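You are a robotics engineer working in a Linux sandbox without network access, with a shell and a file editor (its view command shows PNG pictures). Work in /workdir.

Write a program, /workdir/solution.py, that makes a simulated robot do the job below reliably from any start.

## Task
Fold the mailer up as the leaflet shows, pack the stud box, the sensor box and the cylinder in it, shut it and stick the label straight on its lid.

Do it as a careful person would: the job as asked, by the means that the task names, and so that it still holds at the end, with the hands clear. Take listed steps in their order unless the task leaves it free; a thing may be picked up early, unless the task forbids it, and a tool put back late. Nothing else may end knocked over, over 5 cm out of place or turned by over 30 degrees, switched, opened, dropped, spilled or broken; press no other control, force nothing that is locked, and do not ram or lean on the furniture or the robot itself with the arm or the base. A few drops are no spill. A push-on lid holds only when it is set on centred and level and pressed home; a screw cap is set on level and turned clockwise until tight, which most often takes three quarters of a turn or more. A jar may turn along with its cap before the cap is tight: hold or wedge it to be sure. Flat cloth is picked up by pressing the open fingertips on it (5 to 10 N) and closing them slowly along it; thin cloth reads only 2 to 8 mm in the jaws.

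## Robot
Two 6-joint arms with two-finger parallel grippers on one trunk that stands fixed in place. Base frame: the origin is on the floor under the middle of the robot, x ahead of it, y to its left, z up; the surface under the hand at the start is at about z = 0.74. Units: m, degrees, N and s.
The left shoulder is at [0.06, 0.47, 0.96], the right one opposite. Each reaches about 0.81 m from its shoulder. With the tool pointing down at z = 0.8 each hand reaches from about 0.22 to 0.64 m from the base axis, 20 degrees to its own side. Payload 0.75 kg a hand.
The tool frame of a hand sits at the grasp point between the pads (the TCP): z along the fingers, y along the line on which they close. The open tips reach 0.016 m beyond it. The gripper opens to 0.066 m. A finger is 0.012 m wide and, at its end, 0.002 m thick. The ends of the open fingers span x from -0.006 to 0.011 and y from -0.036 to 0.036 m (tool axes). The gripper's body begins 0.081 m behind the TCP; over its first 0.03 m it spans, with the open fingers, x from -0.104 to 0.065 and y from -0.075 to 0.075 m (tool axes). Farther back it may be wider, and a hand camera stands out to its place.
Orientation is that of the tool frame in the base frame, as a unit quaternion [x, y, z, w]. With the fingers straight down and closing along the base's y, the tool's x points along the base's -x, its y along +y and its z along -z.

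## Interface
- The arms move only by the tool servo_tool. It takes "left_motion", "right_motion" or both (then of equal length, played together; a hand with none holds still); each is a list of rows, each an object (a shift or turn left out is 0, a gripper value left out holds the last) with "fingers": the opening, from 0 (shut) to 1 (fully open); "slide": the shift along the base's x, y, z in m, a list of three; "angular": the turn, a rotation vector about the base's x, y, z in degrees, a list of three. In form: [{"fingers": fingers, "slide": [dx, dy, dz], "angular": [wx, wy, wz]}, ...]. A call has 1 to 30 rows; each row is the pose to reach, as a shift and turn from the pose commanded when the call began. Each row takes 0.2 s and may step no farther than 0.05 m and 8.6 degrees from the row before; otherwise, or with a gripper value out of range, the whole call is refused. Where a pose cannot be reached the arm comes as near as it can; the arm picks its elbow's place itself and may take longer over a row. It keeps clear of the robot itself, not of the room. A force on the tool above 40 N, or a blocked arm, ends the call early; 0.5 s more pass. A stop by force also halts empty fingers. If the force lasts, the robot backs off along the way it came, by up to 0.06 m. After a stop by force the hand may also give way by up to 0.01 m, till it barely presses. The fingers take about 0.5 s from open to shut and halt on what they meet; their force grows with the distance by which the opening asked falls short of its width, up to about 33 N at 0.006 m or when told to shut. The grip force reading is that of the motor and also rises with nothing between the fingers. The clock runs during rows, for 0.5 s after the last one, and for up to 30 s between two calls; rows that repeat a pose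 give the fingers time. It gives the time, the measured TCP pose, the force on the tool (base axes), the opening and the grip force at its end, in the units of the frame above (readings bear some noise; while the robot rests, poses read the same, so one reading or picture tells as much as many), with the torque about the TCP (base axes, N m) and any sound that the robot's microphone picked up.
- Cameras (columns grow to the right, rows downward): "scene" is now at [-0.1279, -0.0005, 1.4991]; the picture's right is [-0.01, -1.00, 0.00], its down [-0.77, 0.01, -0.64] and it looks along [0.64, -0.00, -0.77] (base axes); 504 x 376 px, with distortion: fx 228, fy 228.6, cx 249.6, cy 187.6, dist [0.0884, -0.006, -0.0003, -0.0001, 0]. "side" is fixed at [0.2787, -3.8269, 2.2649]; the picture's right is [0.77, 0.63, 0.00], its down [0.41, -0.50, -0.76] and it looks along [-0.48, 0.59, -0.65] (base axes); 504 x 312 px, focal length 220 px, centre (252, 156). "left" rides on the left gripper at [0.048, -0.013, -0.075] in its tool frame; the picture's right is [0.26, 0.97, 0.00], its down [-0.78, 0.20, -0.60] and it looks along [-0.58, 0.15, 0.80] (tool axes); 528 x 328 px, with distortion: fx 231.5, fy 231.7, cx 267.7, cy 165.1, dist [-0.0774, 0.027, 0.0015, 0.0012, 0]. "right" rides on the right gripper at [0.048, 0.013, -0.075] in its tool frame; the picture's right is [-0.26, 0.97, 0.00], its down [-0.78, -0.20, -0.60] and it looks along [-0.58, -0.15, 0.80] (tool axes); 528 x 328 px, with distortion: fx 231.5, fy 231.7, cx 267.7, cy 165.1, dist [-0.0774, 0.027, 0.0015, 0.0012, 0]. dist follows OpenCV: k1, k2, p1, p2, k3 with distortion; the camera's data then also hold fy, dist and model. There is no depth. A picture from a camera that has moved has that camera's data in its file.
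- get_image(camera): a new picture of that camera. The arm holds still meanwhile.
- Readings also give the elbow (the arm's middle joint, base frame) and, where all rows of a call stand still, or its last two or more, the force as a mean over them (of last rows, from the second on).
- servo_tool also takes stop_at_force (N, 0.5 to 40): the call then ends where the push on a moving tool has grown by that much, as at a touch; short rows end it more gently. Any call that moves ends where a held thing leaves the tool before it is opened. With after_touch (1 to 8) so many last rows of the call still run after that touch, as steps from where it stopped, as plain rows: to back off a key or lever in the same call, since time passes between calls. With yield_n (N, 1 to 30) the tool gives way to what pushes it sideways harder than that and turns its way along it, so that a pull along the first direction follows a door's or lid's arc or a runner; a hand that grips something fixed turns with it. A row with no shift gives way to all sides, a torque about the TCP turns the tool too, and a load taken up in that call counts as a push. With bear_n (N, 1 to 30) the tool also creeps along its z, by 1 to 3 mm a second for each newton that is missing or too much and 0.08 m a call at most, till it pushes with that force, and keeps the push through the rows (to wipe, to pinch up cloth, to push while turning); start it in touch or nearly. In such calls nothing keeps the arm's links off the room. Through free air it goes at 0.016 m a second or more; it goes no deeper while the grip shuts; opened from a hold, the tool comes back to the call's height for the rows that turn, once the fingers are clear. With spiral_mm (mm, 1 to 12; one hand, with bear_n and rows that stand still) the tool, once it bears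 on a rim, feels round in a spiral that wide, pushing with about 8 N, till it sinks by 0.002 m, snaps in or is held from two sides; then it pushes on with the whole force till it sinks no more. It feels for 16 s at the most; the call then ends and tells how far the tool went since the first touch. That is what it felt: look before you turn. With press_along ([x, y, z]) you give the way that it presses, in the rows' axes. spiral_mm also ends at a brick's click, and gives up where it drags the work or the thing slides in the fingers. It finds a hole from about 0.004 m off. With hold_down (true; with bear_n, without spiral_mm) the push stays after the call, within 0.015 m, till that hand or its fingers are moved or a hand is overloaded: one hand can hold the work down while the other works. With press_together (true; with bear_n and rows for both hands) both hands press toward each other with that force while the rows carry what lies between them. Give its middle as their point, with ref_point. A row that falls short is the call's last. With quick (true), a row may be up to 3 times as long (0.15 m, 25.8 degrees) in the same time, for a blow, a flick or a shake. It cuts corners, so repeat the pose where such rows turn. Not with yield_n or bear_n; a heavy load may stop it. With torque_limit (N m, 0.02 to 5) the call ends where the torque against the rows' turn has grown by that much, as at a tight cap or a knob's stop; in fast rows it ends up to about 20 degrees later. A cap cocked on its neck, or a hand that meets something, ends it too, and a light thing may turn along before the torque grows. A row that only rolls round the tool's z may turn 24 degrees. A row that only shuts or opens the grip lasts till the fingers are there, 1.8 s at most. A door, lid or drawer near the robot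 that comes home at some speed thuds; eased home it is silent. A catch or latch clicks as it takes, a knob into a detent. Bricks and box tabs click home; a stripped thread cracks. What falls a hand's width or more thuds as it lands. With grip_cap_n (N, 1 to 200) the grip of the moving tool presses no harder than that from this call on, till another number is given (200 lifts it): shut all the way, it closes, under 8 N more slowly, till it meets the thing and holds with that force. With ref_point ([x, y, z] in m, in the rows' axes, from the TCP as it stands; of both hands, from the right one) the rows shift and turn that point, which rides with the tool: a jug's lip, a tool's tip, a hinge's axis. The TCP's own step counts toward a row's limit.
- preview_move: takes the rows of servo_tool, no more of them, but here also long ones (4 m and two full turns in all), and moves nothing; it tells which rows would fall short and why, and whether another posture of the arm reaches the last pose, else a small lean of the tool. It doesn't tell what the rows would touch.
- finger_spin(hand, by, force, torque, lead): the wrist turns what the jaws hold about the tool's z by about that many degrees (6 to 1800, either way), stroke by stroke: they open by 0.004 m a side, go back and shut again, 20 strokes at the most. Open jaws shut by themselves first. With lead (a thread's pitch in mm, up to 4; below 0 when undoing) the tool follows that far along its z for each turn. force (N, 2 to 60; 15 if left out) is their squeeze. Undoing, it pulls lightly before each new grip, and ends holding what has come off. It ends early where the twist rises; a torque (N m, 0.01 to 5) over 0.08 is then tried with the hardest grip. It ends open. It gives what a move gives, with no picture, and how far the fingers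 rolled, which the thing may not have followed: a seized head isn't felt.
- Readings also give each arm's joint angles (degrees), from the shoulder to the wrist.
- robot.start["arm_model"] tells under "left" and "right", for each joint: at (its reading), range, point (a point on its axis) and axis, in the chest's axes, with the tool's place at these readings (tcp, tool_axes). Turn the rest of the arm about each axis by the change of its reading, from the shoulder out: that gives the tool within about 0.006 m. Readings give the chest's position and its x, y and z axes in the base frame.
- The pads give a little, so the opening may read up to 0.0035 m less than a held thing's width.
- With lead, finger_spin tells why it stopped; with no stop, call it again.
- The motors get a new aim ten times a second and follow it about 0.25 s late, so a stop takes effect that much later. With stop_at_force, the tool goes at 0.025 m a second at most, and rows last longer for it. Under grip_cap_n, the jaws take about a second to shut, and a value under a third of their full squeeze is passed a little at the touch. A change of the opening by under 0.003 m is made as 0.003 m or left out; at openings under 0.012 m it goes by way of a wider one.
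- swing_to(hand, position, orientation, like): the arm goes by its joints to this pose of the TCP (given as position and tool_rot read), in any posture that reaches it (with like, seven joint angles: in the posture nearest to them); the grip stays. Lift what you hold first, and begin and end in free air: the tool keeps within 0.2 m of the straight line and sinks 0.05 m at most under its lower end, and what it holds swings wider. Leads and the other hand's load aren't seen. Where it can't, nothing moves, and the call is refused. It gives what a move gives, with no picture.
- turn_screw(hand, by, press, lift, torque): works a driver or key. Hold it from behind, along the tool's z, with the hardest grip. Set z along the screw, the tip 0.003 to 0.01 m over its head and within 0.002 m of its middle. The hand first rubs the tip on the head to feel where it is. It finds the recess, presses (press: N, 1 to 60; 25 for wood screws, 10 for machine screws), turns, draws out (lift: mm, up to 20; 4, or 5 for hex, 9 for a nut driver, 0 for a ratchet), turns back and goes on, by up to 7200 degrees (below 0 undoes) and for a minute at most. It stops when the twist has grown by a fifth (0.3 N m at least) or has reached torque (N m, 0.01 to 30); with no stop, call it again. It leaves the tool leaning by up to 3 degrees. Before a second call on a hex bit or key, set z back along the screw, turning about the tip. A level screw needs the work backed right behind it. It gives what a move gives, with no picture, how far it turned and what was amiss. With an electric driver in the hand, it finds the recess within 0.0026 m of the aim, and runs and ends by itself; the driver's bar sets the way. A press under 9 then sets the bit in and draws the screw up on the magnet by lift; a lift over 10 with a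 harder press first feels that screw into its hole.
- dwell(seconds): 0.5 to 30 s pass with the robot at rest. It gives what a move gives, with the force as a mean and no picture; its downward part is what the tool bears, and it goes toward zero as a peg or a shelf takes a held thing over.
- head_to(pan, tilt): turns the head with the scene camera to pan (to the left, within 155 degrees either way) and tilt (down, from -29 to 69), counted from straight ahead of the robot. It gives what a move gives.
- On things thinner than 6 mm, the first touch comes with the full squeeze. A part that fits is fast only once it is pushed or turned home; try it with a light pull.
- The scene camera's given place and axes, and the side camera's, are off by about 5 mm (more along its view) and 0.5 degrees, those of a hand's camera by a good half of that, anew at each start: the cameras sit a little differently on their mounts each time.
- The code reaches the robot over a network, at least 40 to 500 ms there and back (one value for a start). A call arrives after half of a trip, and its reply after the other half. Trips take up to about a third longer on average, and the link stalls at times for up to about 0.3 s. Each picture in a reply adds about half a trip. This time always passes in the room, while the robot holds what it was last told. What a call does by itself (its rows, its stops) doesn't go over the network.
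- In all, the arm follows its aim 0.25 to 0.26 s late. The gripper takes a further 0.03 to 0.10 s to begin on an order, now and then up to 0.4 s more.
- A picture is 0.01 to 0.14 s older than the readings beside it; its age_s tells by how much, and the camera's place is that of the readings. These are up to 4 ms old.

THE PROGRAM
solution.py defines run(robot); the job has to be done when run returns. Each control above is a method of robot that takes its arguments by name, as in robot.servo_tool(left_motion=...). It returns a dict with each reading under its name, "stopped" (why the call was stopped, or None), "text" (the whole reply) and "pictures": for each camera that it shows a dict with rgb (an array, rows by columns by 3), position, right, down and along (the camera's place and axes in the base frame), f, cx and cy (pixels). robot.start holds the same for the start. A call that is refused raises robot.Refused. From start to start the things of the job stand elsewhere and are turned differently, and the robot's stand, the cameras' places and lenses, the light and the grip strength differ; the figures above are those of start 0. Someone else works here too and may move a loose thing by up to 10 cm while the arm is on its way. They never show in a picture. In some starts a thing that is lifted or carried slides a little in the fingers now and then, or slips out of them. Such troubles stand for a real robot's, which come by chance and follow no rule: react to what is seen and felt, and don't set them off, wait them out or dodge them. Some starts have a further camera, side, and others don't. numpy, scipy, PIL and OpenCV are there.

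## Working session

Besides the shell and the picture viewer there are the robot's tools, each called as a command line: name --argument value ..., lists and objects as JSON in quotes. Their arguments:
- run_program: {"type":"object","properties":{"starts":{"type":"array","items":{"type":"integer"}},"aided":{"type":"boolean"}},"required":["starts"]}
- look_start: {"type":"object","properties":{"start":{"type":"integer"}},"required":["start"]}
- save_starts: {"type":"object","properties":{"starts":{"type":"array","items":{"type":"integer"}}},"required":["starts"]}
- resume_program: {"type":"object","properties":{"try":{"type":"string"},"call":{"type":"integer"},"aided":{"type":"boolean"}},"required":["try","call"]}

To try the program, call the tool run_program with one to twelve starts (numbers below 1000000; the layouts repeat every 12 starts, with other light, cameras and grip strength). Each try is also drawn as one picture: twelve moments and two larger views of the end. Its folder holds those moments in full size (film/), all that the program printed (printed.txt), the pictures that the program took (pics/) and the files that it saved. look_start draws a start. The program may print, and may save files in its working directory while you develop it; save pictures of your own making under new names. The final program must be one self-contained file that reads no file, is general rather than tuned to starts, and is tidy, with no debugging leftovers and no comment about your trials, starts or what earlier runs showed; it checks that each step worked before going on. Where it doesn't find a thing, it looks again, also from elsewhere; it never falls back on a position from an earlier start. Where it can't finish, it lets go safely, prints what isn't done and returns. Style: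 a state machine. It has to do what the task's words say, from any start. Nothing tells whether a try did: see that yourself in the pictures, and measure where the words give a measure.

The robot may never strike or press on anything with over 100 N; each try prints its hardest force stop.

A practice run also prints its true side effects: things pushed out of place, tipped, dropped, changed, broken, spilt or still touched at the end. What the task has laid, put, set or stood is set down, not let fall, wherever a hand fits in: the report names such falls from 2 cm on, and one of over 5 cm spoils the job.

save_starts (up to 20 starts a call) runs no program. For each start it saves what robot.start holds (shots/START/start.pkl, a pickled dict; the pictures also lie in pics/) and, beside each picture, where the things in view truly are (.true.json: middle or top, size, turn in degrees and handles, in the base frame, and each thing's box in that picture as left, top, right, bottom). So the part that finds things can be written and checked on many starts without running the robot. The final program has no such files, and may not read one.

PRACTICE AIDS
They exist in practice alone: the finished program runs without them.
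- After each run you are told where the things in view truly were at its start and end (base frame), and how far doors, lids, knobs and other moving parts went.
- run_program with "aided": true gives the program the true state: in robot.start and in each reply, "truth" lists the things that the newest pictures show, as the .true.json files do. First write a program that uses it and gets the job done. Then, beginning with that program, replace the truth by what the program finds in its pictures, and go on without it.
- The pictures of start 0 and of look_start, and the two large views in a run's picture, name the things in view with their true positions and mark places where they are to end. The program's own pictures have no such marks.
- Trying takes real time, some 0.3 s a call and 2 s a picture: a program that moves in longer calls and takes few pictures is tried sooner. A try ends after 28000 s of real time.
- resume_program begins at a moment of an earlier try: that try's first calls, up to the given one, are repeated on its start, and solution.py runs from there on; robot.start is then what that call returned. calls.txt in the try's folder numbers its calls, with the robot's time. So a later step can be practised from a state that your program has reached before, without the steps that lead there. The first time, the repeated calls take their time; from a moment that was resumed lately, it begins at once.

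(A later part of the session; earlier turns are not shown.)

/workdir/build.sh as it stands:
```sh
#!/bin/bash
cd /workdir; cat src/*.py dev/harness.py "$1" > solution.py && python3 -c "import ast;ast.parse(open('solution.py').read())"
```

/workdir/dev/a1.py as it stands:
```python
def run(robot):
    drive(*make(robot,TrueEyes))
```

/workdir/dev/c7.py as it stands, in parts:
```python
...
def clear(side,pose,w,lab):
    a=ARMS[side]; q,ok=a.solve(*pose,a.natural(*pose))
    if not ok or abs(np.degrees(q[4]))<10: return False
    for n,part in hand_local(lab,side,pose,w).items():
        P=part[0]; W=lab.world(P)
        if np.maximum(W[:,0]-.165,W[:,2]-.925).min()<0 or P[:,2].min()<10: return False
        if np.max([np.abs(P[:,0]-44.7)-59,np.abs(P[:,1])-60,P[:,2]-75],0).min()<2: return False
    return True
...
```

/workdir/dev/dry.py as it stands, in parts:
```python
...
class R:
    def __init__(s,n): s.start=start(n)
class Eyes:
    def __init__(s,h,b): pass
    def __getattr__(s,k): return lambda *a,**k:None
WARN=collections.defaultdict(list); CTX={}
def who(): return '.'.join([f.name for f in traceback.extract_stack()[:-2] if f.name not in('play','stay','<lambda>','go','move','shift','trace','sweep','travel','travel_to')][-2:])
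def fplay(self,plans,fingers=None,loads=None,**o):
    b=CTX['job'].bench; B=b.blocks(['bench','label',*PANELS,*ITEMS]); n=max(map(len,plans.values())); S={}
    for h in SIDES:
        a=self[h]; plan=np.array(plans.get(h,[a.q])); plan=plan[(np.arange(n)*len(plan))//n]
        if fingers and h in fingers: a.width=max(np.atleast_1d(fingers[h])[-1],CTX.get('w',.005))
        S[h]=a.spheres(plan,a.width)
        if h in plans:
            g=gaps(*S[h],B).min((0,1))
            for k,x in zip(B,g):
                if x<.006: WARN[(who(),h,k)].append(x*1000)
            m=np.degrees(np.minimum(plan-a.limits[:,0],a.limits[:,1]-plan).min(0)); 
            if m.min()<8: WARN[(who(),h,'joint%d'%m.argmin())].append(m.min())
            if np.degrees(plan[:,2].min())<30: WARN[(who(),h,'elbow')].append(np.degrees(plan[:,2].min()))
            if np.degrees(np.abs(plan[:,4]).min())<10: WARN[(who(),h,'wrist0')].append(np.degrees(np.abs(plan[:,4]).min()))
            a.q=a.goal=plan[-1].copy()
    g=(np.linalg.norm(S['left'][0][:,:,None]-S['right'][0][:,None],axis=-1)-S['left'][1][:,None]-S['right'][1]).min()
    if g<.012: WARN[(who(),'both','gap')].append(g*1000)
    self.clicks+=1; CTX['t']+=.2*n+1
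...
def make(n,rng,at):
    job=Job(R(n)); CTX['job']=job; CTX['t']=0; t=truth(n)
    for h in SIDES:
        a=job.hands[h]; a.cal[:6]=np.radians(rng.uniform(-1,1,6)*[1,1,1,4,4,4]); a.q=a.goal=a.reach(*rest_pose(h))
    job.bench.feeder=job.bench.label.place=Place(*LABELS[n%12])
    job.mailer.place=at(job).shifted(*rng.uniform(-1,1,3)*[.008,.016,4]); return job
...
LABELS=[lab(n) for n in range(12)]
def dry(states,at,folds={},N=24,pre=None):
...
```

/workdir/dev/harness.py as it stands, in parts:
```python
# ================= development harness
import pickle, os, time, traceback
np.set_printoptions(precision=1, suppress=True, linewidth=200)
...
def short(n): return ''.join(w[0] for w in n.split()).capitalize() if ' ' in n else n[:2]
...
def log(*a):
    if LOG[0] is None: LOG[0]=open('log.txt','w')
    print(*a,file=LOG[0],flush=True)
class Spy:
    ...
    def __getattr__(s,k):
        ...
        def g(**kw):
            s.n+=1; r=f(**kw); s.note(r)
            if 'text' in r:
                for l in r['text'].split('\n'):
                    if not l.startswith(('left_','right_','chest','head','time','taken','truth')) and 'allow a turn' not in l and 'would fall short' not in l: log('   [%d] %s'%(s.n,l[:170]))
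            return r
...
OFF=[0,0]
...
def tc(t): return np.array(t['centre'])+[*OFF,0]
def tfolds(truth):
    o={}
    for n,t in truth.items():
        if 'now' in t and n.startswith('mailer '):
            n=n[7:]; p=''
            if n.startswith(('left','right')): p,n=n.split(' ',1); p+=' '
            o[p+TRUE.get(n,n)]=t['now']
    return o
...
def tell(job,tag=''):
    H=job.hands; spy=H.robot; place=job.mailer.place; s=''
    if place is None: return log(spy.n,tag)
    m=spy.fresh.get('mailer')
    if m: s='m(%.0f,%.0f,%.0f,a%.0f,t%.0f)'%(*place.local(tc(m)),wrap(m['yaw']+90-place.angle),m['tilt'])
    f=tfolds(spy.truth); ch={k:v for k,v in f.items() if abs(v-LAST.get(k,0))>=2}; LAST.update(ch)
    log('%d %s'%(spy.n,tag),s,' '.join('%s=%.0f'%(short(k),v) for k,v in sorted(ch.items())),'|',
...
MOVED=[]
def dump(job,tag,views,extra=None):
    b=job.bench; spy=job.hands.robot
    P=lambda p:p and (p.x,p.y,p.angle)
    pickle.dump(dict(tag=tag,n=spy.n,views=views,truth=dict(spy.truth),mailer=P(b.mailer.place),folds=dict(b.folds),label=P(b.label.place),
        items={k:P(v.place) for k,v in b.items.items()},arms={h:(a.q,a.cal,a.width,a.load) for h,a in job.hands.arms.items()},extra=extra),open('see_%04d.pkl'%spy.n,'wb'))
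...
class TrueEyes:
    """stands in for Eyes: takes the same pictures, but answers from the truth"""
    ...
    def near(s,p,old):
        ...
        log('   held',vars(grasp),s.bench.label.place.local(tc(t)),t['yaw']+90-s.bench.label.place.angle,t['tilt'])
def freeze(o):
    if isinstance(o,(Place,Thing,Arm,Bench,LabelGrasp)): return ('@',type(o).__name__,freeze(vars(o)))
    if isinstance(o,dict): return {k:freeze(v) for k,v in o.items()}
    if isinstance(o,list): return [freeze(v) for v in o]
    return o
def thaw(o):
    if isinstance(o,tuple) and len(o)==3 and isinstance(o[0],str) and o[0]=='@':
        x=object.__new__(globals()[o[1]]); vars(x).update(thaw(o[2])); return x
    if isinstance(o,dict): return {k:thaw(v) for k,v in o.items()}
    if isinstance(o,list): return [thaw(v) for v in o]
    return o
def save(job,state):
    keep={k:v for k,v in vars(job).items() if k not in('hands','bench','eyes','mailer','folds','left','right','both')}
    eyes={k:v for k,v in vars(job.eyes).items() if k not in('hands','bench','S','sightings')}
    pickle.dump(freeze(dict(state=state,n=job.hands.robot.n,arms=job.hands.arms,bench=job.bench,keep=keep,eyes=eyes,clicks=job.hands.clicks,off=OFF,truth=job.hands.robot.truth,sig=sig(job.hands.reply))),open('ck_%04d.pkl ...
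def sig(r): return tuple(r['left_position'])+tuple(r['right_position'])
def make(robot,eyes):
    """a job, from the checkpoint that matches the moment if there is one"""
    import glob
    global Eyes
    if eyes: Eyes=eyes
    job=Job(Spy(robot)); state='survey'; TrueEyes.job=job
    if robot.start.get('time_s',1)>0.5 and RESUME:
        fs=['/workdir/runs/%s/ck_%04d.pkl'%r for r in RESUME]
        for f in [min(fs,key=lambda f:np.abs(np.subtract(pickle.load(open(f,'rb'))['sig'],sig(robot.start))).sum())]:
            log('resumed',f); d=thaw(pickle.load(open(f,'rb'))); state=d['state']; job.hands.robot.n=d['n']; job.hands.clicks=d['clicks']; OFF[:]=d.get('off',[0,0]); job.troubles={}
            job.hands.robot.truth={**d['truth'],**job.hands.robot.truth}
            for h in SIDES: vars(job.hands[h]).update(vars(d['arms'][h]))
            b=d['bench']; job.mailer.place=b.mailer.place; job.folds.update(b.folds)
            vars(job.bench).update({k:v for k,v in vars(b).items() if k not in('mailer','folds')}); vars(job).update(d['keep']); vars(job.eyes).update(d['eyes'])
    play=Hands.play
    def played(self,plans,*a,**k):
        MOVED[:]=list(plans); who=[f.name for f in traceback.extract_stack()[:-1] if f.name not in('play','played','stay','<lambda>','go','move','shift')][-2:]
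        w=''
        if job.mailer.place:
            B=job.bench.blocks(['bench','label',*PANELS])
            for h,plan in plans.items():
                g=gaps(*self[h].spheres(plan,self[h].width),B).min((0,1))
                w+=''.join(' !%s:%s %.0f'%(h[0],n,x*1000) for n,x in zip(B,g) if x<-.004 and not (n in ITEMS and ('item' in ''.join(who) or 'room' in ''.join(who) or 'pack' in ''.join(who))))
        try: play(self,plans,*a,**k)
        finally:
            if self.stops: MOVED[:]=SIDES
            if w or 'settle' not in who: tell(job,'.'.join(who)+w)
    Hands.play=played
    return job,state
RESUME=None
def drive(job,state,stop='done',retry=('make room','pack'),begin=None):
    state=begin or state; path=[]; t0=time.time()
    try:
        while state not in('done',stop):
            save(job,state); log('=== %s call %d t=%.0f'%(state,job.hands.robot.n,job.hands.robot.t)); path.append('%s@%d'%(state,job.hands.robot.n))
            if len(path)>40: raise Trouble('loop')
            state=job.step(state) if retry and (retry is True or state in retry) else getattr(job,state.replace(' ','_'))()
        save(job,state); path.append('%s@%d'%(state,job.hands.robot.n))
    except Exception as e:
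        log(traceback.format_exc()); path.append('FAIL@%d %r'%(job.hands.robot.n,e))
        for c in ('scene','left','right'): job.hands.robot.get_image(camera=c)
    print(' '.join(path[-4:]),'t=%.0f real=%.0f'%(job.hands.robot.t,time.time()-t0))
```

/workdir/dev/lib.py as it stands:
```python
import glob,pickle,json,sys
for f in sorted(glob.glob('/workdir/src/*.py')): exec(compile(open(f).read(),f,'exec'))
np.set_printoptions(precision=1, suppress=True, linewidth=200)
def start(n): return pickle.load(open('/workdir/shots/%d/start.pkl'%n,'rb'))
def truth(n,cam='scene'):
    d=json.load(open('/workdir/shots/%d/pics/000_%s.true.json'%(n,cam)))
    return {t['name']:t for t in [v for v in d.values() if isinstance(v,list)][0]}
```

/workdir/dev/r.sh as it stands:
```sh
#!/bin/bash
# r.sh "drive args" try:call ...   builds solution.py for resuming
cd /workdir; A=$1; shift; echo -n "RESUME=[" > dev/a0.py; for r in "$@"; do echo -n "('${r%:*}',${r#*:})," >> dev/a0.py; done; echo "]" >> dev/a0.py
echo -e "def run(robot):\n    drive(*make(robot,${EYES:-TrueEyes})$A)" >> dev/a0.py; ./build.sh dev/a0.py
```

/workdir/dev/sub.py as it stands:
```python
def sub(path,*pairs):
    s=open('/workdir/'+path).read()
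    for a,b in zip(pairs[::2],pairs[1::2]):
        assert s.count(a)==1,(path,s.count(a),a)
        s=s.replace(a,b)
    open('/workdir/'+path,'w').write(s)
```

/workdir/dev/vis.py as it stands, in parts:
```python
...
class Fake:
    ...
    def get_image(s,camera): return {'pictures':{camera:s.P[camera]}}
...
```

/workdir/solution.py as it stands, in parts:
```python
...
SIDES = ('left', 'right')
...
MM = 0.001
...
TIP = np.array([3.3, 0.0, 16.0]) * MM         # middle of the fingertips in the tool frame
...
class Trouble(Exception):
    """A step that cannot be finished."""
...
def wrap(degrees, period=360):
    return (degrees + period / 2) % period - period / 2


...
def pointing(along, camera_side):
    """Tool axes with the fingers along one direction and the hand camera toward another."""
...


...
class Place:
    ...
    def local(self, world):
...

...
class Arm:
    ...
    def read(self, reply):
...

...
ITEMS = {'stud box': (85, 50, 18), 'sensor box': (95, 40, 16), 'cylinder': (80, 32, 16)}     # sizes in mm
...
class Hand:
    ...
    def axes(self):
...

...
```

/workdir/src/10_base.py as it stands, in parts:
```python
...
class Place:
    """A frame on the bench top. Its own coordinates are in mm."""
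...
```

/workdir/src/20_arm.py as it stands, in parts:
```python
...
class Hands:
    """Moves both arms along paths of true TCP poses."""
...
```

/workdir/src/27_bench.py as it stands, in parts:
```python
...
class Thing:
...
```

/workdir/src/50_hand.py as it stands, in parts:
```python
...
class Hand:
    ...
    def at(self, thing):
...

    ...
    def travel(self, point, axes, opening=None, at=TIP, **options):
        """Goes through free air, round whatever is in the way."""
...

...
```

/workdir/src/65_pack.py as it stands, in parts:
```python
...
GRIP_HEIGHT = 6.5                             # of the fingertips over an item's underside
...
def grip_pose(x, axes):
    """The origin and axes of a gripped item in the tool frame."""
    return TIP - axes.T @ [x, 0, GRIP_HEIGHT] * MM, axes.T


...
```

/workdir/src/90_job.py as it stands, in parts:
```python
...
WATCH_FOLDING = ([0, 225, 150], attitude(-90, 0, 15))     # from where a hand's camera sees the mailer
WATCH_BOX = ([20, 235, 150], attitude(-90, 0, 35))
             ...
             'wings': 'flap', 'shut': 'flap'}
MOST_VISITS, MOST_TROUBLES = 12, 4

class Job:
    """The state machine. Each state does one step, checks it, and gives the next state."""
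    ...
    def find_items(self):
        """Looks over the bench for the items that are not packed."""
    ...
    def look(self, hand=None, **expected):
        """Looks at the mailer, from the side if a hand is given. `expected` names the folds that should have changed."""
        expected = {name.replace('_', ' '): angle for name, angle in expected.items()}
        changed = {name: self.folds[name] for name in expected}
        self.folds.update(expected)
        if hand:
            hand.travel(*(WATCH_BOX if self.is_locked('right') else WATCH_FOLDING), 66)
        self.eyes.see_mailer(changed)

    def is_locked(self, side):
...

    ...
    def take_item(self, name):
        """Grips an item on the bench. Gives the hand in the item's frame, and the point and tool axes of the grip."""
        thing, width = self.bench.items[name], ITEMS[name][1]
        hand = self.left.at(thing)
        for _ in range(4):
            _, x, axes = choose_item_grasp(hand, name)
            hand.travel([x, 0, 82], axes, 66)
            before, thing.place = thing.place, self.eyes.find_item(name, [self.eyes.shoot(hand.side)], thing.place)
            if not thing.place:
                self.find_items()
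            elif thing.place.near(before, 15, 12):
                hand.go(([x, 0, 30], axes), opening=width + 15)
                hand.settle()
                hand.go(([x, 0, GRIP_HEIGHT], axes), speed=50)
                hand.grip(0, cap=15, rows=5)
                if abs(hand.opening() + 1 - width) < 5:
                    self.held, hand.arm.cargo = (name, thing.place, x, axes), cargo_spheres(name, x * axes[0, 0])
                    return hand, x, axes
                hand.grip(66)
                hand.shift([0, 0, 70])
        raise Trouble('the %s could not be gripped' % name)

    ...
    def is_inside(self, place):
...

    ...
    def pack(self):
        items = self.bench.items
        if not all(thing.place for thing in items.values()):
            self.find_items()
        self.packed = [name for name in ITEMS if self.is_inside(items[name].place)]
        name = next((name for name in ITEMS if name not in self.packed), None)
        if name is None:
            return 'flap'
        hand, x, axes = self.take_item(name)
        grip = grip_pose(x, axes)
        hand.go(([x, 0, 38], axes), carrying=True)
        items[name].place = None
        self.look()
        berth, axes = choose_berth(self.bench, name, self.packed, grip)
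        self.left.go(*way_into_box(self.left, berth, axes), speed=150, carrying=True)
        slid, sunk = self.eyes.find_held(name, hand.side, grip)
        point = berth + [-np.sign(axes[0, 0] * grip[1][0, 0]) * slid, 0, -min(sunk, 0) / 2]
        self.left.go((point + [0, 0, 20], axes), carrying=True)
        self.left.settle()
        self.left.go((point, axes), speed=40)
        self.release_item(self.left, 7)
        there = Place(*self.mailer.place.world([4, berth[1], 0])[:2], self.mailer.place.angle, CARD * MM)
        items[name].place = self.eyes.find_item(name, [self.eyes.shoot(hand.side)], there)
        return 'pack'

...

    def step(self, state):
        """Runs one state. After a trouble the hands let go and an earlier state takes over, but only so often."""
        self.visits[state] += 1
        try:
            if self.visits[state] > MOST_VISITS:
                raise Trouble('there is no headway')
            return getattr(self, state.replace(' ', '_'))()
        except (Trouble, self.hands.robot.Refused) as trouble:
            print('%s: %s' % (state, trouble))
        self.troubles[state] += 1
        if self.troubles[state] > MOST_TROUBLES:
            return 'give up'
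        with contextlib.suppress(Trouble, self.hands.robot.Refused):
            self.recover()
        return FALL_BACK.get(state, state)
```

```bash
cd /workdir; python3 - <<'E'
import sys; sys.path.insert(0,'dev')
from sub import sub
sub('src/65_pack.py','''    return TIP - axes.T @ [x, 0, GRIP_HEIGHT] * MM, axes.T
''','''    level = pointing(axes[:, 2] * [1, 0, 1], axes[:, 0] * [1, 0, 1])
    return TIP - level.T @ [x, 0, GRIP_HEIGHT] * MM, level.T
''')
sub('src/90_job.py','''                self.find_items()
            elif thing.place.near(before, 15, 12):
''','''                raise Trouble('the %s is not where it was' % name)
            if thing.place.near(before, 15, 12):
''',"MOST_VISITS, MOST_TROUBLES = 12, 4","MOST_VISITS, MOST_TROUBLES = 14, 5",
"self.packed = [name for name in ITEMS if self.is_inside(items[name].place)]","self.packed = [name for name in ITEMS if name in self.packed or self.is_inside(items[name].place)]",
'''        if self.troubles[state] > MOST_TROUBLES:
            return 'give up'
''','''        if self.troubles[state] > MOST_TROUBLES:
            return self.give_up()
''','''    def step(self, state):
''','''    def give_up(self):
        self.grasp = None
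        for action in (self.let_go, self.rest):
            with contextlib.suppress(Trouble, self.hands.robot.Refused):
                action()
        undone = ['the mailer is not folded up'] * (not self.is_locked('right'))
        undone += ['the %s is not packed' % name for name in ITEMS if name not in self.packed]
        undone += ['the lid is not shut'] * (not self.visits['take label']) + ['the label is not stuck on']
        print('not done: ' + '; '.join(undone))
        return 'done'

    def step(self, state):
''')
open('src/99_run.py','w').write('''

def run(robot):
    job, state = Job(robot), 'survey'
    while state != 'done':
        state = job.step(state)
''')
s=open('dev/harness.py').read()
a=s.index('def dump('); b=s.index('def freeze(')
s=s[:a]+'''PICS=[]
def dump(job,tag,extra=None):
    b=job.bench; spy=job.hands.robot
    P=lambda p:p and (p.x,p.y,p.angle,p.rise)
    pickle.dump(dict(tag=tag,n=spy.n,views=list(PICS),truth=dict(spy.truth),mailer=P(b.mailer.place),folds=dict(b.folds),label=P(b.label.place),locked=set(b.locked),
        items={k:P(v.place) for k,v in b.items.items()},arms={h:(a.q,a.cal,a.width,a.load) for h,a in job.hands.arms.items()},extra=extra,bal=job.eyes.balances,se=job.eyes.scene_error),open('see_%04d.pkl'%spy.n,'wb')); PICS.clear()
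def spy_eyes(job):
    spy=job.hands.robot; E=job.eyes
    def vs(p,name,turn=0):
        t=spy.truth.get(name)
        if not p or not t: return '%s'%p
        return '%s true(%.0f,%.0f,%.0f,a%.1f,t%.0f)%s'%(p,*p.local(tc(t)),wrap(t['yaw']+turn-p.angle,180),t['tilt'],'' if t.get('n',0)>spy.n-8 else ' stale')
    def hook(name,after):
        f=getattr(E,name)
        def g(*a,**k):
            r=f(*a,**k); after(r,*a,**k); return r
        setattr(E,name,g)
    def cal(r,views):
        p=job.mailer.place
        if 'mailer' in spy.truth: t=spy.truth['mailer']; OFF[:]=p.x-t['centre'][0],p.y-t['centre'][1]
        log('  cal',vs(p,'mailer',90),'off',np.array(OFF)*1000,*[np.degrees(job.hands[h].cal[:6]) for h in SIDES]); dump(job,'cal')
    def item(r,name,views,*a,**k):
        log('  item',spy.n,name,len(views),vs(r,name))
        if PICS: dump(job,'item',name)
    def label(r,views,*a,**k):
        log('  label',spy.n,[v.name for v in views],vs(r,'label',90),r and '%.0f'%(r.rise*1000)); dump(job,'label')
    hook('calibrate',cal); hook('find_item',item); hook('find_label',label)
    hook('find_blank',lambda r,v:log('  blank',vs(r,'mailer',90)))
    hook('find_held',lambda r,n,s,g:(log('  held',n,r),dump(job,'helditem',(n,g))))
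    see=E.see_mailer
    def see_mailer(changed):
        b=job.bench; before=(b.mailer.place,dict(b.folds))
        try: see(changed)
        finally:
            after=(b.mailer.place,dict(b.folds)); b.mailer.place=before[0]; b.folds.update(before[1]); dump(job,'mailer',changed); b.mailer.place=after[0]; b.folds.update(after[1])
        tf=tfolds({k:v for k,v in spy.truth.items() if v.get('n',0)>=spy.n-4}); f=dict(b.folds); MOVED[:]=[]
        for s in SIDES:
            if s+' top' in tf and s+' inner' in tf: tf[s+' inner']+=tf[s+' top']-f[s+' top']; tf[s+' top']=f[s+' top']
        tell(job,'SEE %s '%b.mailer.place+' '.join('%s%s:%.0f'%('!'*(abs(f[n]-tf.get(n,f[n]))>8),short(n),f[n])+('/%.0f'%tf[n] if abs(f[n]-tf.get(n,f[n]))>3 else '') for n in f if n in changed and (len(changed)<9 or abs(f[n])>5) or abs(f[n]-tf.get(n,f[n]))>8)+' ;')
    E.see_mailer=see_mailer
'''+s[b:]
s=s.replace("""            if 'text' in r:
""","""            if k=='get_image': c=kw['camera']; PICS.append((c,{k:(np.asarray(v,np.uint8) if k=='rgb' else v) for k,v in r['pictures'][c].items()},{h:(a.q,a.width) for h,a in JOB[0].hands.arms.items()}))
            if 'text' in r:
""")
s=s.replace("""def make(robot,eyes):""","JOB=[None]\ndef make(robot):").replace("""    global Eyes
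    if eyes: Eyes=eyes
    job=Job(Spy(robot)); state='survey'; TrueEyes.job=job
""","""    job=JOB[0]=Job(Spy(robot)); state='survey'
""").replace("; job.troubles={}","").replace("vars(job.eyes).update(d['eyes'])\n","vars(job.eyes).update(d['eyes']); job.visits=collections.Counter(job.visits); job.troubles=collections.Counter()\n    spy_eyes(job)\n")
s=s.replace("if k not in('hands','bench','S','sightings')}","if k in('balances','scene_error')}").replace("if isinstance(o,list): return [freeze(v) for v in o]","if isinstance(o,(list,tuple)): return type(o)(freeze(v) for v in o)").replace("if isinstance(o,list): return [thaw(v) for v in o]","if isinstance(o,(list,tuple)): return type(o)(thaw(v) for v in o)")
s=s[:s.index('def drive(')]+'''def drive(job,state,stop='done',begin=None,most=6):
    global print
    state=begin or state; path=[]; t0=time.time(); real=print; spy=job.hands.robot
    def print(*a):
        real('@%d'%spy.n,*[str(x)[:110] for x in a]); log('TROUBLE',*a)
        if sys.exc_info()[0]: log(' '.join('%s:%d'%(f.name,f.lineno) for f in traceback.extract_tb(sys.exc_info()[2])))
    try:
        while state not in('done',stop):
            save(job,state); log('=== %s call %d t=%.0f'%(state,spy.n,spy.t)); path.append('%s@%d'%(state,spy.n))
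            if sum(job.troubles.values())>most: raise Trouble('enough')
            state=job.step(state)
        save(job,state); path.append('%s@%d'%(state,spy.n))
    except Exception as e:
        log(traceback.format_exc()); path.append('FAIL@%d %r'%(spy.n,e))
        for c in ('scene','left','right'): spy.get_image(camera=c)
    real(' '.join(path[-3:]),'t=%.0f real=%.0f'%(spy.t,time.time()-t0))
'''
s=s.replace("import pickle, os, time, traceback","import pickle, os, sys, time, traceback")
open('dev/harness.py','w').write(s)
open('dev/a1.py','w').write("def run(robot):\n    drive(*make(robot))\n")
sub('dev/r.sh','make(robot,${EYES:-TrueEyes})','make(robot)')
E
cat > dev/a2.py <<'E'
def run(robot):
    drive(*make(robot),stop='back wall')
E
./build.sh dev/a2.py; python3 -c "
import solution"; python3 -m pyflakes solution.py 2>&1 | head
```

```text
python3.13: No module named pyflakes
```

run_program --starts '[100,104]' --aided true

```text
start 100: the program crashed; ended at 0 s after 0 calls; force stops 0; side effects: none; picture: runs/085_start100/film.png
truly, at the start (base frame, m): mailer middle [0.293, 0.146, 0.741], turned -59.0 degrees; stud box middle [0.257, 0.369, 0.749], turned -54.0 degrees; mailer inside top [0.296, 0.148, 0.743], turned -59.0 degrees; sensor box middle [0.321, 0.484, 0.748], turned 52.0 degrees; cylinder middle [0.541, 0.376, 0.748], turned -81.0 degrees; label middle [0.262, -0.262, 0.815], turned -103.0 degrees; mailer right front ear middle [0.28, -0.001, 0.741], turned to -0.0 degrees (shut 90.0, open 0.0); mailer right outer wall middle [0.359, 0.034, 0.741], turned to -0.0 degrees (shut 90.0, open 0.0); mailer right wall top middle [0.377, 0.004, 0.741], turned to 0.0 degrees (shut 90.0, open 0.0); mailer right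 inner wall middle [0.395, -0.025, 0.741], turned to 0.0 degrees (shut 90.0, open 0.0); mailer front wall middle [0.217, 0.101, 0.741], turned to 0.0 degrees (shut 90.0, open 0.0); mailer right back ear middle [0.428, 0.087, 0.741], turned to 0.0 degrees (shut 90.0, open 0.0); mailer left lid wing middle [0.386, 0.33, 0.741], turned to 0.0 degrees (shut 90.0, open 0.0); mailer back wall middle [0.368, 0.191, 0.741], turned to -0.0 degrees (shut 90.0, open 0.0); mailer left back ear middle [0.306, 0.293, 0.741], turned to 0.0 degrees (shut 90.0, open 0.0); mailer right lid wing middle [0.499, 0.141, 0.741], turned to 0.0 degrees (shut 90.0, open 0.0)
truly, at the end (base frame, m): mailer middle [0.293, 0.146, 0.741], turned -59.0 degrees; stud box middle [0.257, 0.369, 0.749], turned -54.0 degrees; mailer inside top [0.296, 0.148, 0.743], turned -59.0 degrees; sensor box middle [0.321, 0.484, 0.748], turned 52.0 degrees; cylinder middle [0.541, 0.376, 0.748], turned -81.0 degrees; label middle [0.262, -0.262, 0.815], turned -103.0 degrees; mailer right front ear middle [0.28, -0.001, 0.741], turned to -0.0 degrees (shut 90.0, open 0.0); mailer right outer wall middle [0.359, 0.034, 0.741], turned to -0.0 degrees (shut 90.0, open 0.0); mailer right wall top middle [0.377, 0.004, 0.741], turned to 0.0 degrees (shut 90.0, open 0.0); mailer right inner wall middle [0.395, -0.025, 0.741], turned to 0.0 degrees (shut 90.0, open 0.0); mailer front wall middle [0.217, 0.101, 0.741], turned to 0.0 degrees (shut 90.0, open 0.0); mailer right back ear middle [0.428, 0.087, 0.741], turned to 0.0 degrees (shut 90.0, open 0.0); mailer left lid wing middle [0.386, 0.33, 0.741], turned to 0.0 degrees (shut 90.0, open 0.0); mailer back wall middle [0.368, 0.191, 0.741], turned to -0.0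 degrees (shut 90.0, open 0.0); mailer left back ear middle [0.306, 0.293, 0.741], turned to 0.0 degrees (shut 90.0, open 0.0); mailer right lid wing middle [0.499, 0.141, 0.741], turned to 0.0 degrees (shut 90.0, open 0.0)
truly, parts that move: mailer right front ear turns from 90 (shut) to 0 (open) degrees: -0 at the start, -0 to -0 on the way, -0 at the end; mailer right outer wall turns from 90 (shut) to 0 (open) degrees: -0 at the start, -0 to -0 on the way, -0 at the end; mailer right wall top turns from 90 (shut) to 0 (open) degrees: 0 at the start, 0 to 0 on the way, 0 at the end; mailer right inner wall turns from 90 (shut) to 0 (open) degrees: 0 at the start, 0 to 0 on the way, 0 at the end; mailer front wall turns from 90 (shut) to 0 (open) degrees: 0 at the start, 0 to 0 on the way, 0 at the end; mailer right back ear turns from 90 (shut) to 0 (open) degrees: 0 at the start, 0 to 0 on the way, 0 at the end; mailer left lid wing turns from 90 (shut) to 0 (open) degrees: 0 at the start, 0 to 0 on the way, 0 at the end; mailer back wall turns from 90 (shut) to 0 (open) degrees: -0 at the start, -0 to -0 on the way, -0 at the end
Traceback (most recent call last):
  File "solution.py", line 2285, in drive
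    save(job,state); log('=== %s call %d t=%.0f'%(state,spy.n,spy.t)); path.append('%s@%d'%(state,spy.n))
                     ~~~^^^^^^^^^^^^^^^^^^^^^^^^^^^^^^^^^^^^^^^^^^^^^
  File "solution.py", line 2153, in log
    print(*a,file=LOG[0],flush=True)
    ~~~~~^^^^^^^^^^^^^^^^^^^^^^^^^^^
TypeError: print() got an unexpected keyword argument 'file'

During handling of the above exception, another exception occurred:

Traceback (most recent call last):
  File "solution.py", line 2294, in run
    drive(*make(robot),stop='back wall')
    ~~~~~^^^^^^^^^^^^^^^^^^^^^^^^^^^^^^^
  File "solution.py", line 2290, in drive
    log(traceback.format_exc()); path.append('FAIL@%d %r'%(spy.n,e))
    ~~~^^^^^^^^^^^^^^^^^^^^^^^^
  File "solution.py", line 2153, in log
    print(*a,file=LOG[0],flush=True)
    ~~~~~^^^^^^^^^^^^^^^^^^^^^^^^^^^
TypeError: print() got an unexpected keyword argument 'file'

start 104: the program crashed; ended at 0 s after 0 calls; force stops 0; side effects: none; picture: runs/085_start104/film.png
truly, at the start (base frame, m): mailer middle [0.322, 0.077, 0.741], turned -45.0 degrees; stud box middle [0.285, 0.408, 0.749], turned -96.0 degrees; mailer inside top [0.324, 0.08, 0.743], turned -45.0 degrees; sensor box middle [0.374, 0.44, 0.748], turned 115.0 degrees; cylinder middle [0.496, 0.471, 0.748], turned -9.0 degrees; label middle [0.491, -0.302, 0.815], turned -74.0 degrees; mailer front wall middle [0.26, 0.014, 0.741], turned to 0.0 degrees (shut 90.0, open 0.0); mailer right front ear middle [0.346, -0.069, 0.741], turned to -0.0 degrees (shut 90.0, open 0.0); mailer right outer wall middle [0.414, -0.015, 0.741], turned to -0.0 degrees (shut 90.0, open 0.0); mailer back wall middle [0.383, 0.139, 0.741], turned to -0.0 degrees (shut 90.0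, open 0.0); mailer left outer wall middle [0.229, 0.168, 0.741], turned to -0.0 degrees (shut 90.0, open 0.0); mailer right wall top middle [0.439, -0.039, 0.741], turned to 0.0 degrees (shut 90.0, open 0.0); mailer right back ear middle [0.468, 0.054, 0.741], turned to 0.0 degrees (shut 90.0, open 0.0); mailer right inner wall middle [0.463, -0.063, 0.741], turned to 0.0 degrees (shut 90.0, open 0.0); mailer left back ear middle [0.297, 0.223, 0.741], turned to 0.0 degrees (shut 90.0, open 0.0); mailer left inner wall middle [0.18, 0.217, 0.741], turned to 0.0 degrees (shut 90.0, open 0.0)
truly, at the end (base frame, m): mailer middle [0.322, 0.077, 0.741], turned -45.0 degrees; stud box middle [0.285, 0.408, 0.749], turned -96.0 degrees; mailer inside top [0.324, 0.08, 0.743], turned -45.0 degrees; sensor box middle [0.374, 0.44, 0.748], turned 115.0 degrees; cylinder middle [0.496, 0.471, 0.748], turned -9.0 degrees; label middle [0.491, -0.302, 0.815], turned -74.0 degrees; mailer front wall middle [0.26, 0.014, 0.741], turned to 0.0 degrees (shut 90.0, open 0.0); mailer right front ear middle [0.346, -0.069, 0.741], turned to -0.0 degrees (shut 90.0, open 0.0); mailer right outer wall middle [0.414, -0.015, 0.741], turned to -0.0 degrees (shut 90.0, open 0.0); mailer back wall middle [0.383, 0.139, 0.741], turned to -0.0 degrees (shut 90.0, open 0.0); mailer left outer wall middle [0.229, 0.168, 0.741], turned to -0.0 degrees (shut 90.0, open 0.0); mailer right wall top middle [0.439, -0.039, 0.741], turned to 0.0 degrees (shut 90.0, open 0.0); mailer right back ear middle [0.468, 0.054, 0.741], turned to 0.0 degrees (shut 90.0, open 0.0); mailer right inner wall middle [0.463, -0.063, 0.741], turned to 0.0 degrees (shut 90.0, open 0.0); mailer left back ear middle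 [0.297, 0.223, 0.741], turned to 0.0 degrees (shut 90.0, open 0.0); mailer left inner wall middle [0.18, 0.217, 0.741], turned to 0.0 degrees (shut 90.0, open 0.0)
truly, parts that move: mailer front wall turns from 90 (shut) to 0 (open) degrees: 0 at the start, 0 to 0 on the way, 0 at the end; mailer right front ear turns from 90 (shut) to 0 (open) degrees: -0 at the start, -0 to -0 on the way, -0 at the end; mailer right outer wall turns from 90 (shut) to 0 (open) degrees: -0 at the start, -0 to -0 on the way, -0 at the end; mailer back wall turns from 90 (shut) to 0 (open) degrees: -0 at the start, -0 to -0 on the way, -0 at the end; mailer left outer wall turns from 90 (shut) to 0 (open) degrees: -0 at the start, -0 to -0 on the way, -0 at the end; mailer right wall top turns from 90 (shut) to 0 (open) degrees: 0 at the start, 0 to 0 on the way, 0 at the end; mailer right back ear turns from 90 (shut) to 0 (open) degrees: 0 at the start, 0 to 0 on the way, 0 at the end; mailer right inner wall turns from 90 (shut) to 0 (open) degrees: 0 at the start, 0 to 0 on the way, 0 at the end
Traceback (most recent call last):
  File "solution.py", line 2285, in drive
    save(job,state); log('=== %s call %d t=%.0f'%(state,spy.n,spy.t)); path.append('%s@%d'%(state,spy.n))
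                     ~~~^^^^^^^^^^^^^^^^^^^^^^^^^^^^^^^^^^^^^^^^^^^^^
  File "solution.py", line 2153, in log
    print(*a,file=LOG[0],flush=True)
    ~~~~~^^^^^^^^^^^^^^^^^^^^^^^^^^^
TypeError: print() got an unexpected keyword argument 'file'

During handling of the above exception, another exception occurred:

Traceback (most recent call last):
  File "solution.py", line 2294, in run
    drive(*make(robot),stop='back wall')
    ~~~~~^^^^^^^^^^^^^^^^^^^^^^^^^^^^^^^
  File "solution.py", line 2290, in drive
    log(traceback.format_exc()); path.append('FAIL@%d %r'%(spy.n,e))
    ~~~^^^^^^^^^^^^^^^^^^^^^^^^
  File "solution.py", line 2153, in log
    print(*a,file=LOG[0],flush=True)
    ~~~~~^^^^^^^^^^^^^^^^^^^^^^^^^^^
TypeError: print() got an unexpected keyword argument 'file'
```

```bash
cd /workdir; sed -i "s/    print(\*a,file=LOG\[0\],flush=True)/    LOG[0].write(' '.join(map(str,a))+'\\\\n'); LOG[0].flush()/" dev/harness.py; grep -n "LOG\[0\].write" dev/harness.py
python3 - <<'E'
s=open('dev/dry.py').read()
a=s.index('class Eyes:'); b=s.index('WARN=collections')
s=s[:a]+'''class Eyes:
    def __init__(s,h,b): s.h,s.b=h,b
    def shoot(s,n): return None
    def calibrate(s,v): pass
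    def see_mailer(s,c): pass
    def posed(s,p): pass
    def find_blank(s,v): t=CTX['truth']['mailer']; return Place(*t['centre'][:2],t['yaw']+90)
    def find_label(s,v,around=None,*a): return around or Place(*LABELS[CTX['n']%12],.075)
    def find_held(s,*a): return 0,0
    def find_item(s,n,v,around=None):
        if around: return around
        t=next(truth(k,c)[n] for k in range(CTX['n']%12,32,12) for c in('scene','left','right') if n in truth(k,c)); return Place(*t['centre'][:2],wrap(t['yaw'],180))
MAILER.refine=lambda f,p,*a:p
R.Refused=KeyboardInterrupt
'''+s[b:]
s=s.replace("job=Job(R(n)); CTX['job']=job; CTX['t']=0; t=truth(n)","job=Job(R(n)); CTX.update(job=job,t=0,n=n,truth=truth(n))").replace("Place(*LABELS[n%12])","Place(*LABELS[n%12],.075)")
s=s.replace("max(np.atleast_1d(fingers[h])[-1],CTX.get('w',.005))","max(np.atleast_1d(fingers[h])[-1],width())")
s=s.replace("def fplay(","""def width():
    for f in traceback.walk_stack(None):
        if f[0].f_code.co_name=='take_item': return ITEMS[f[0].f_locals['name']][1]*MM
        if f[0].f_code.co_name=='take_label': return 0.0005
    return .005
def fplay(""")
s+='''    if 'all' in A:
        Hands.settle=lambda *a,**k:None
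        for n in map(int,A[1:]):
            job=make(n,np.random.default_rng(n),lambda j:Place(0,0,0)); job.mailer.place=None; state='survey'; P=[]
            while state!='done': P.append(state); state=job.step(state)
            print(n,len(P),'t=%.0f'%CTX['t'])
        for k,v in WARN.items():
            if min(v)<0: print('  ',*k,'n=%d min %.0f'%(len(v),min(v)))
'''
open('dev/dry.py','w').write(s)
E
time python3 dev/dry.py all 0 1 2 3 4 5 6 7 8 9 10 11
```

```text
11:    LOG[0].write(' '.join(map(str,a))+'\n'); LOG[0].flush()
0 25 t=818
1 25 t=813
2 26 t=832
3 25 t=812
4 24 t=809
5 23 t=779
6 24 t=801
7 24 t=798
8 23 t=794
9 24 t=800
10 25 t=813
11 26 t=832
   step.take_label right right base n=10 min -10
   step.pack left left base n=2 min -2
   make_room.look left deck n=2 min -31
   square_up.bring_to left deck n=2 min -15
   step.lay_label right deck n=2 min -1
real	1m47.211s
user	1m47.278s
sys	0m0.072s
```

```bash
cd /workdir; python3 - <<'E'
import sys; sys.path.insert(0,'dev')
from sub import sub
sub('src/90_job.py','''            hand.travel(*(WATCH_BOX if self.is_locked('right') else WATCH_FOLDING), 66)
''','''            square = Thing(Place(max(self.mailer.place.x, 0.3), self.mailer.place.y, 0))
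            hand.at(square).travel(*(WATCH_BOX if self.is_locked('right') else WATCH_FOLDING), 66)
''')
E
./build.sh dev/a2.py
```

```text
(no output)
```

run_program --starts '[100]' --aided true

```text
start 100: the program ran to its end; ended at 162 s after 93 calls; force stops 0; side effects: none; picture: runs/086_start100/film.png
truly, at the start (base frame, m): mailer middle [0.293, 0.146, 0.741], turned -59.0 degrees; stud box middle [0.257, 0.369, 0.749], turned -54.0 degrees; mailer inside top [0.296, 0.148, 0.743], turned -59.0 degrees; sensor box middle [0.321, 0.484, 0.748], turned 52.0 degrees; cylinder middle [0.541, 0.376, 0.748], turned -81.0 degrees; label middle [0.262, -0.262, 0.815], turned -103.0 degrees; mailer right front ear middle [0.28, -0.001, 0.741], turned to -0.0 degrees (shut 90.0, open 0.0); mailer right outer wall middle [0.359, 0.034, 0.741], turned to -0.0 degrees (shut 90.0, open 0.0); mailer right wall top middle [0.377, 0.004, 0.741], turned to 0.0 degrees (shut 90.0, open 0.0); mailer right inner wall middle [0.395, -0.025, 0.741], turned to 0.0 degrees (shut 90.0, open 0.0); mailer front wall middle [0.217, 0.101, 0.741], turned to 0.0 degrees (shut 90.0, open 0.0); mailer right back ear middle [0.428, 0.087, 0.741], turned to 0.0 degrees (shut 90.0, open 0.0); mailer left lid wing middle [0.386, 0.33, 0.741], turned to 0.0 degrees (shut 90.0, open 0.0); mailer back wall middle [0.368, 0.191, 0.741], turned to -0.0 degrees (shut 90.0, open 0.0); mailer left back ear middle [0.306, 0.293, 0.741], turned to 0.0 degrees (shut 90.0, open 0.0); mailer right lid wing middle [0.499, 0.141, 0.741], turned to 0.0 degrees (shut 90.0, open 0.0)
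truly, at the end (base frame, m): mailer middle [0.312, 0.062, 0.742], turned -89.0 degrees; stud box middle [0.438, 0.416, 0.749], turned -53.0 degrees; mailer inside top [0.316, 0.062, 0.743], turned -89.0 degrees; sensor box middle [0.321, 0.484, 0.748], turned 52.0 degrees; cylinder middle [0.541, 0.376, 0.748], turned -81.0 degrees; label middle [0.262, -0.262, 0.815], turned -103.0 degrees; mailer left inner wall middle [0.308, 0.261, 0.742], turned to -0.0 degrees (shut 90.0, open 0.0); mailer right inner wall middle [0.316, -0.137, 0.742], turned to -0.0 degrees (shut 90.0, open 0.0); label feeder middle [0.305, -0.272, 0.777], turned -103.0 degrees; mailer left wall top middle [0.309, 0.227, 0.742], turned to 0.4 degrees (shut 90.0, open 0.0); mailer right wall top middle [0.315, -0.103, 0.742], turned to 0.4 degrees (shut 90.0, open 0.0); mailer left outer wall middle [0.31, 0.192, 0.741], turned to 0.0 degrees (shut 90.0, open 0.0); mailer right outer wall middle [0.315, -0.068, 0.742], turned to -0.0 degrees (shut 90.0, open 0.0); mailer left front ear middle [0.223, 0.18, 0.742], turned to 0.1 degrees (shut 90.0, open 0.0); mailer left back ear middle [0.397, 0.183, 0.742], turned to 0.1 degrees (shut 90.0, open 0.0); mailer right front ear middle [0.228, -0.06, 0.742], turned to 0.0 degrees (shut 90.0, open 0.0)
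truly, parts that move: mailer right front ear turns from 90 (shut) to 0 (open) degrees: -0 at the start, -0 to -0 on the way, 0 at the end; mailer right outer wall turns from 90 (shut) to 0 (open) degrees: -0 at the start, -0 to -0 on the way, -0 at the end; mailer right wall top turns from 90 (shut) to 0 (open) degrees: 0 at the start, 0 to 0.4 on the way, 0.4 at the end; mailer right inner wall turns from 90 (shut) to 0 (open) degrees: 0 at the start, 0 to 0 on the way, -0 at the end; mailer front wall turns from 90 (shut) to 0 (open) degrees: 0 at the start, 0 to 0.2 on the way, 0.2 at the end; mailer right back ear turns from 90 (shut) to 0 (open) degrees: 0 at the start, 0 to 0 on the way, 0 at the end; mailer left lid wing turns from 90 (shut) to 0 (open) degrees: 0 at the start, 0 to 0 on the way, 0 at the end; mailer back wall turns from 90 (shut) to 0 (open) degrees: -0 at the start, -0 to -0 on the way, -0 at the end
square up@77 square up@93 back wall@93 t=161 real=255
```

```bash
cd /workdir; grep -v '^[0-9]* travel.travel_to\|^[0-9]* rest.tr\|^[0-9]* survey.tr\|^[0-9]* overview.tr' runs/086_start100/log.txt | cut -c1-170; ls runs/086_start100/*.pkl | wc -l; du -sh runs; df -h /workdir | tail -1
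```

```text
=== survey call 0 t=0
  label 3 ['scene'] (0.2711, -0.2507, -13.8) true(-6,-13,-0,a0.8,t0) 75
  blank (0.3067, 0.1601, 30.5) true(-19,-5,1,a0.5,t0)
  blank (0.3068, 0.1602, 30.5) true(-19,-5,1,a0.5,t0)
  cal (0.2972, 0.1487, 30.4) true(0,0,1,a0.6,t0) off [4.2 2.7] [-0.4 -0.1  0.8 -0.6 -1.6  1.5] [-1.3  0.4 -0.7  2.1  2.7  1.9]
  label 29 ['scene'] (0.2613, -0.2610, -13.9) true(4,3,-0,a0.9,t0) 75
  item 38 sensor box 6 (0.3287, 0.4885, 52.0) true(-4,2,8,a0.0,t0)
  item 38 stud box 6 (0.2633, 0.3739, -54.3) true(1,-3,9,a0.3,t0)
  item 38 cylinder 6 (0.5507, 0.3788, -75.7) true(-1,-5,8,a-5.3,t0)
=== make room call 38 t=63
  item 41 stud box 1 (0.2593, 0.3732, -54.1) true(2,1,9,a0.1,t0)
42 make_room.take_item m(0,0,1,a1,t0)  | l(81,213,28)e(0,0,-2)f(1,-1,2)w66
45 make_room.take_item m(0,0,1,a1,t0)  | l(83,212,8)e(2,-1,1)f(1,-1,2)w66
46 take_item.grip m(0,0,1,a1,t0)  | l(83,212,7)e(2,-1,0)f(1,-1,12)w51
47 step.make_room m(0,0,1,a1,t0)  | l(82,215,32)e(1,2,-2)f(0,1,-5)w51
48 make_room.set_down m(0,0,1,a1,t0)  | l(257,163,14)e(-4,1,-2)f(-2,2,0)w51
52 make_room.set_down m(0,0,1,a1,t0)  | l(261,161,10)e(1,-1,3)f(1,-1,1)w51
53 release_item.grip m(0,0,1,a1,t0)  | l(261,161,9)e(0,-1,2)f(1,0,0)w65
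54 release_item.back_off m(0,0,1,a1,t0)  | l(277,162,92)e(0,-1,2)f(-1,-0,-3)w65
  item 55 stud box 1 (0.4406, 0.4214, -53.3) true(3,-0,9,a0.3,t0)
=== make room call 55 t=101
61 SEE (0.2972, 0.1487, 30.3)  ; m(0,-0,1,a1,t0)  | 
=== square up call 61 t=117
62 bring_to.travel_to m(0,-0,1,a1,t0)  | l(1,130,54)e(1,-0,4)f(0,-0,2)w0
63 bring_to.travel_to m(0,-0,1,a1,t0)  | r(1,-129,47)e(1,1,-3)f(-6,-3,1)w0
64 square_up.bring_to m(0,-0,1,a1,t0)  | l(-1,130,16)e(-1,-0,4)f(-1,2,2)w0 r(1,-130,9)e(1,0,-2)f(2,1,1)w0
68 square_up.bring_to m(0,-0,1,a1,t0)  | l(1,129,5)e(1,-1,1)f(-1,4,9)w0 r(1,-129,6)e(1,1,2)f(-7,-3,3)w0
69 bring_to.press m(-0,-1,1,a1,t0)  | l(1,128,5)e(1,-2,1)f(-0,2,14)w0 r(0,-129,4)e(0,1,-0)f(-6,-1,6)w0
70 square_up.bring_to m(-22,-75,1,a-24,t0)  | l(50,18,5)e(-1,-1,1)f(-2,10,15)w0 r(-109,-192,3)e(-1,-5,-1)f(5,2,2)w0
71 let_go.relax m(-22,-76,1,a-24,t0)  | l(49,17,6)e(-2,-1,0)f(2,-1,-3)w0 r(-110,-194,3)e(-1,-1,0)f(2,3,-2)w0
72 bring_to.let_go m(-22,-76,2,a-24,t0)  | l(49,18,53)e(-1,0,-3)f(-0,0,-3)w0 r(-109,-194,54)e(0,-1,1)f(-2,0,-3)w0
77 SEE (0.3159, 0.0712, 5.0)  ; m(0,0,2,a1,t0)  | 
=== square up call 77 t=140
78 bring_to.travel_to m(0,0,2,a1,t0)  | l(-0,129,50)e(-0,-1,-0)f(1,-0,1)w0
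79 bring_to.travel_to m(0,0,2,a1,t0)  | r(-1,-130,51)e(-1,-0,1)f(-3,-3,1)w0
80 square_up.bring_to m(0,0,2,a1,t0)  | l(-0,129,11)e(-0,-1,-1)f(-0,0,2)w0 r(-2,-130,13)e(-2,-0,1)f(0,2,2)w0
84 square_up.bring_to m(0,0,2,a1,t0)  | l(0,128,7)e(0,-2,3)f(-1,2,2)w0 r(0,-129,5)e(0,1,1)f(-3,-3,2)w0
85 bring_to.press m(0,0,1,a1,t0)  | l(0,128,5)e(0,-2,1)f(0,-1,7)w0 r(1,-128,3)e(1,2,-1)f(-3,-3,9)w0
86 square_up.bring_to m(-0,-7,1,a-4,t0)  | l(12,121,5)e(-1,1,1)f(-7,4,10)w0 r(-17,-140,3)e(-1,-1,-1)f(6,4,3)w0
87 let_go.relax m(-0,-7,1,a-4,t0)  | l(12,122,6)e(-0,1,0)f(3,-5,-3)w0 r(-18,-139,4)e(-1,1,0)f(3,4,-1)w0
88 bring_to.let_go m(-0,-7,2,a-4,t0)  | l(11,124,55)e(-1,3,-1)f(-0,1,-4)w0 r(-17,-139,52)e(-0,1,-1)f(-0,0,-2)w0
93 SEE (0.3157, 0.0648, 0.6)  ; m(0,-0,2,a0,t0)  | 
=== square up call 93 t=161
15
1.6G	runs
/dev/vda        252G  3.1G   79G   4% /
```

```bash
cd /workdir; ./build.sh dev/a1.py
```

```text
(no output)
```

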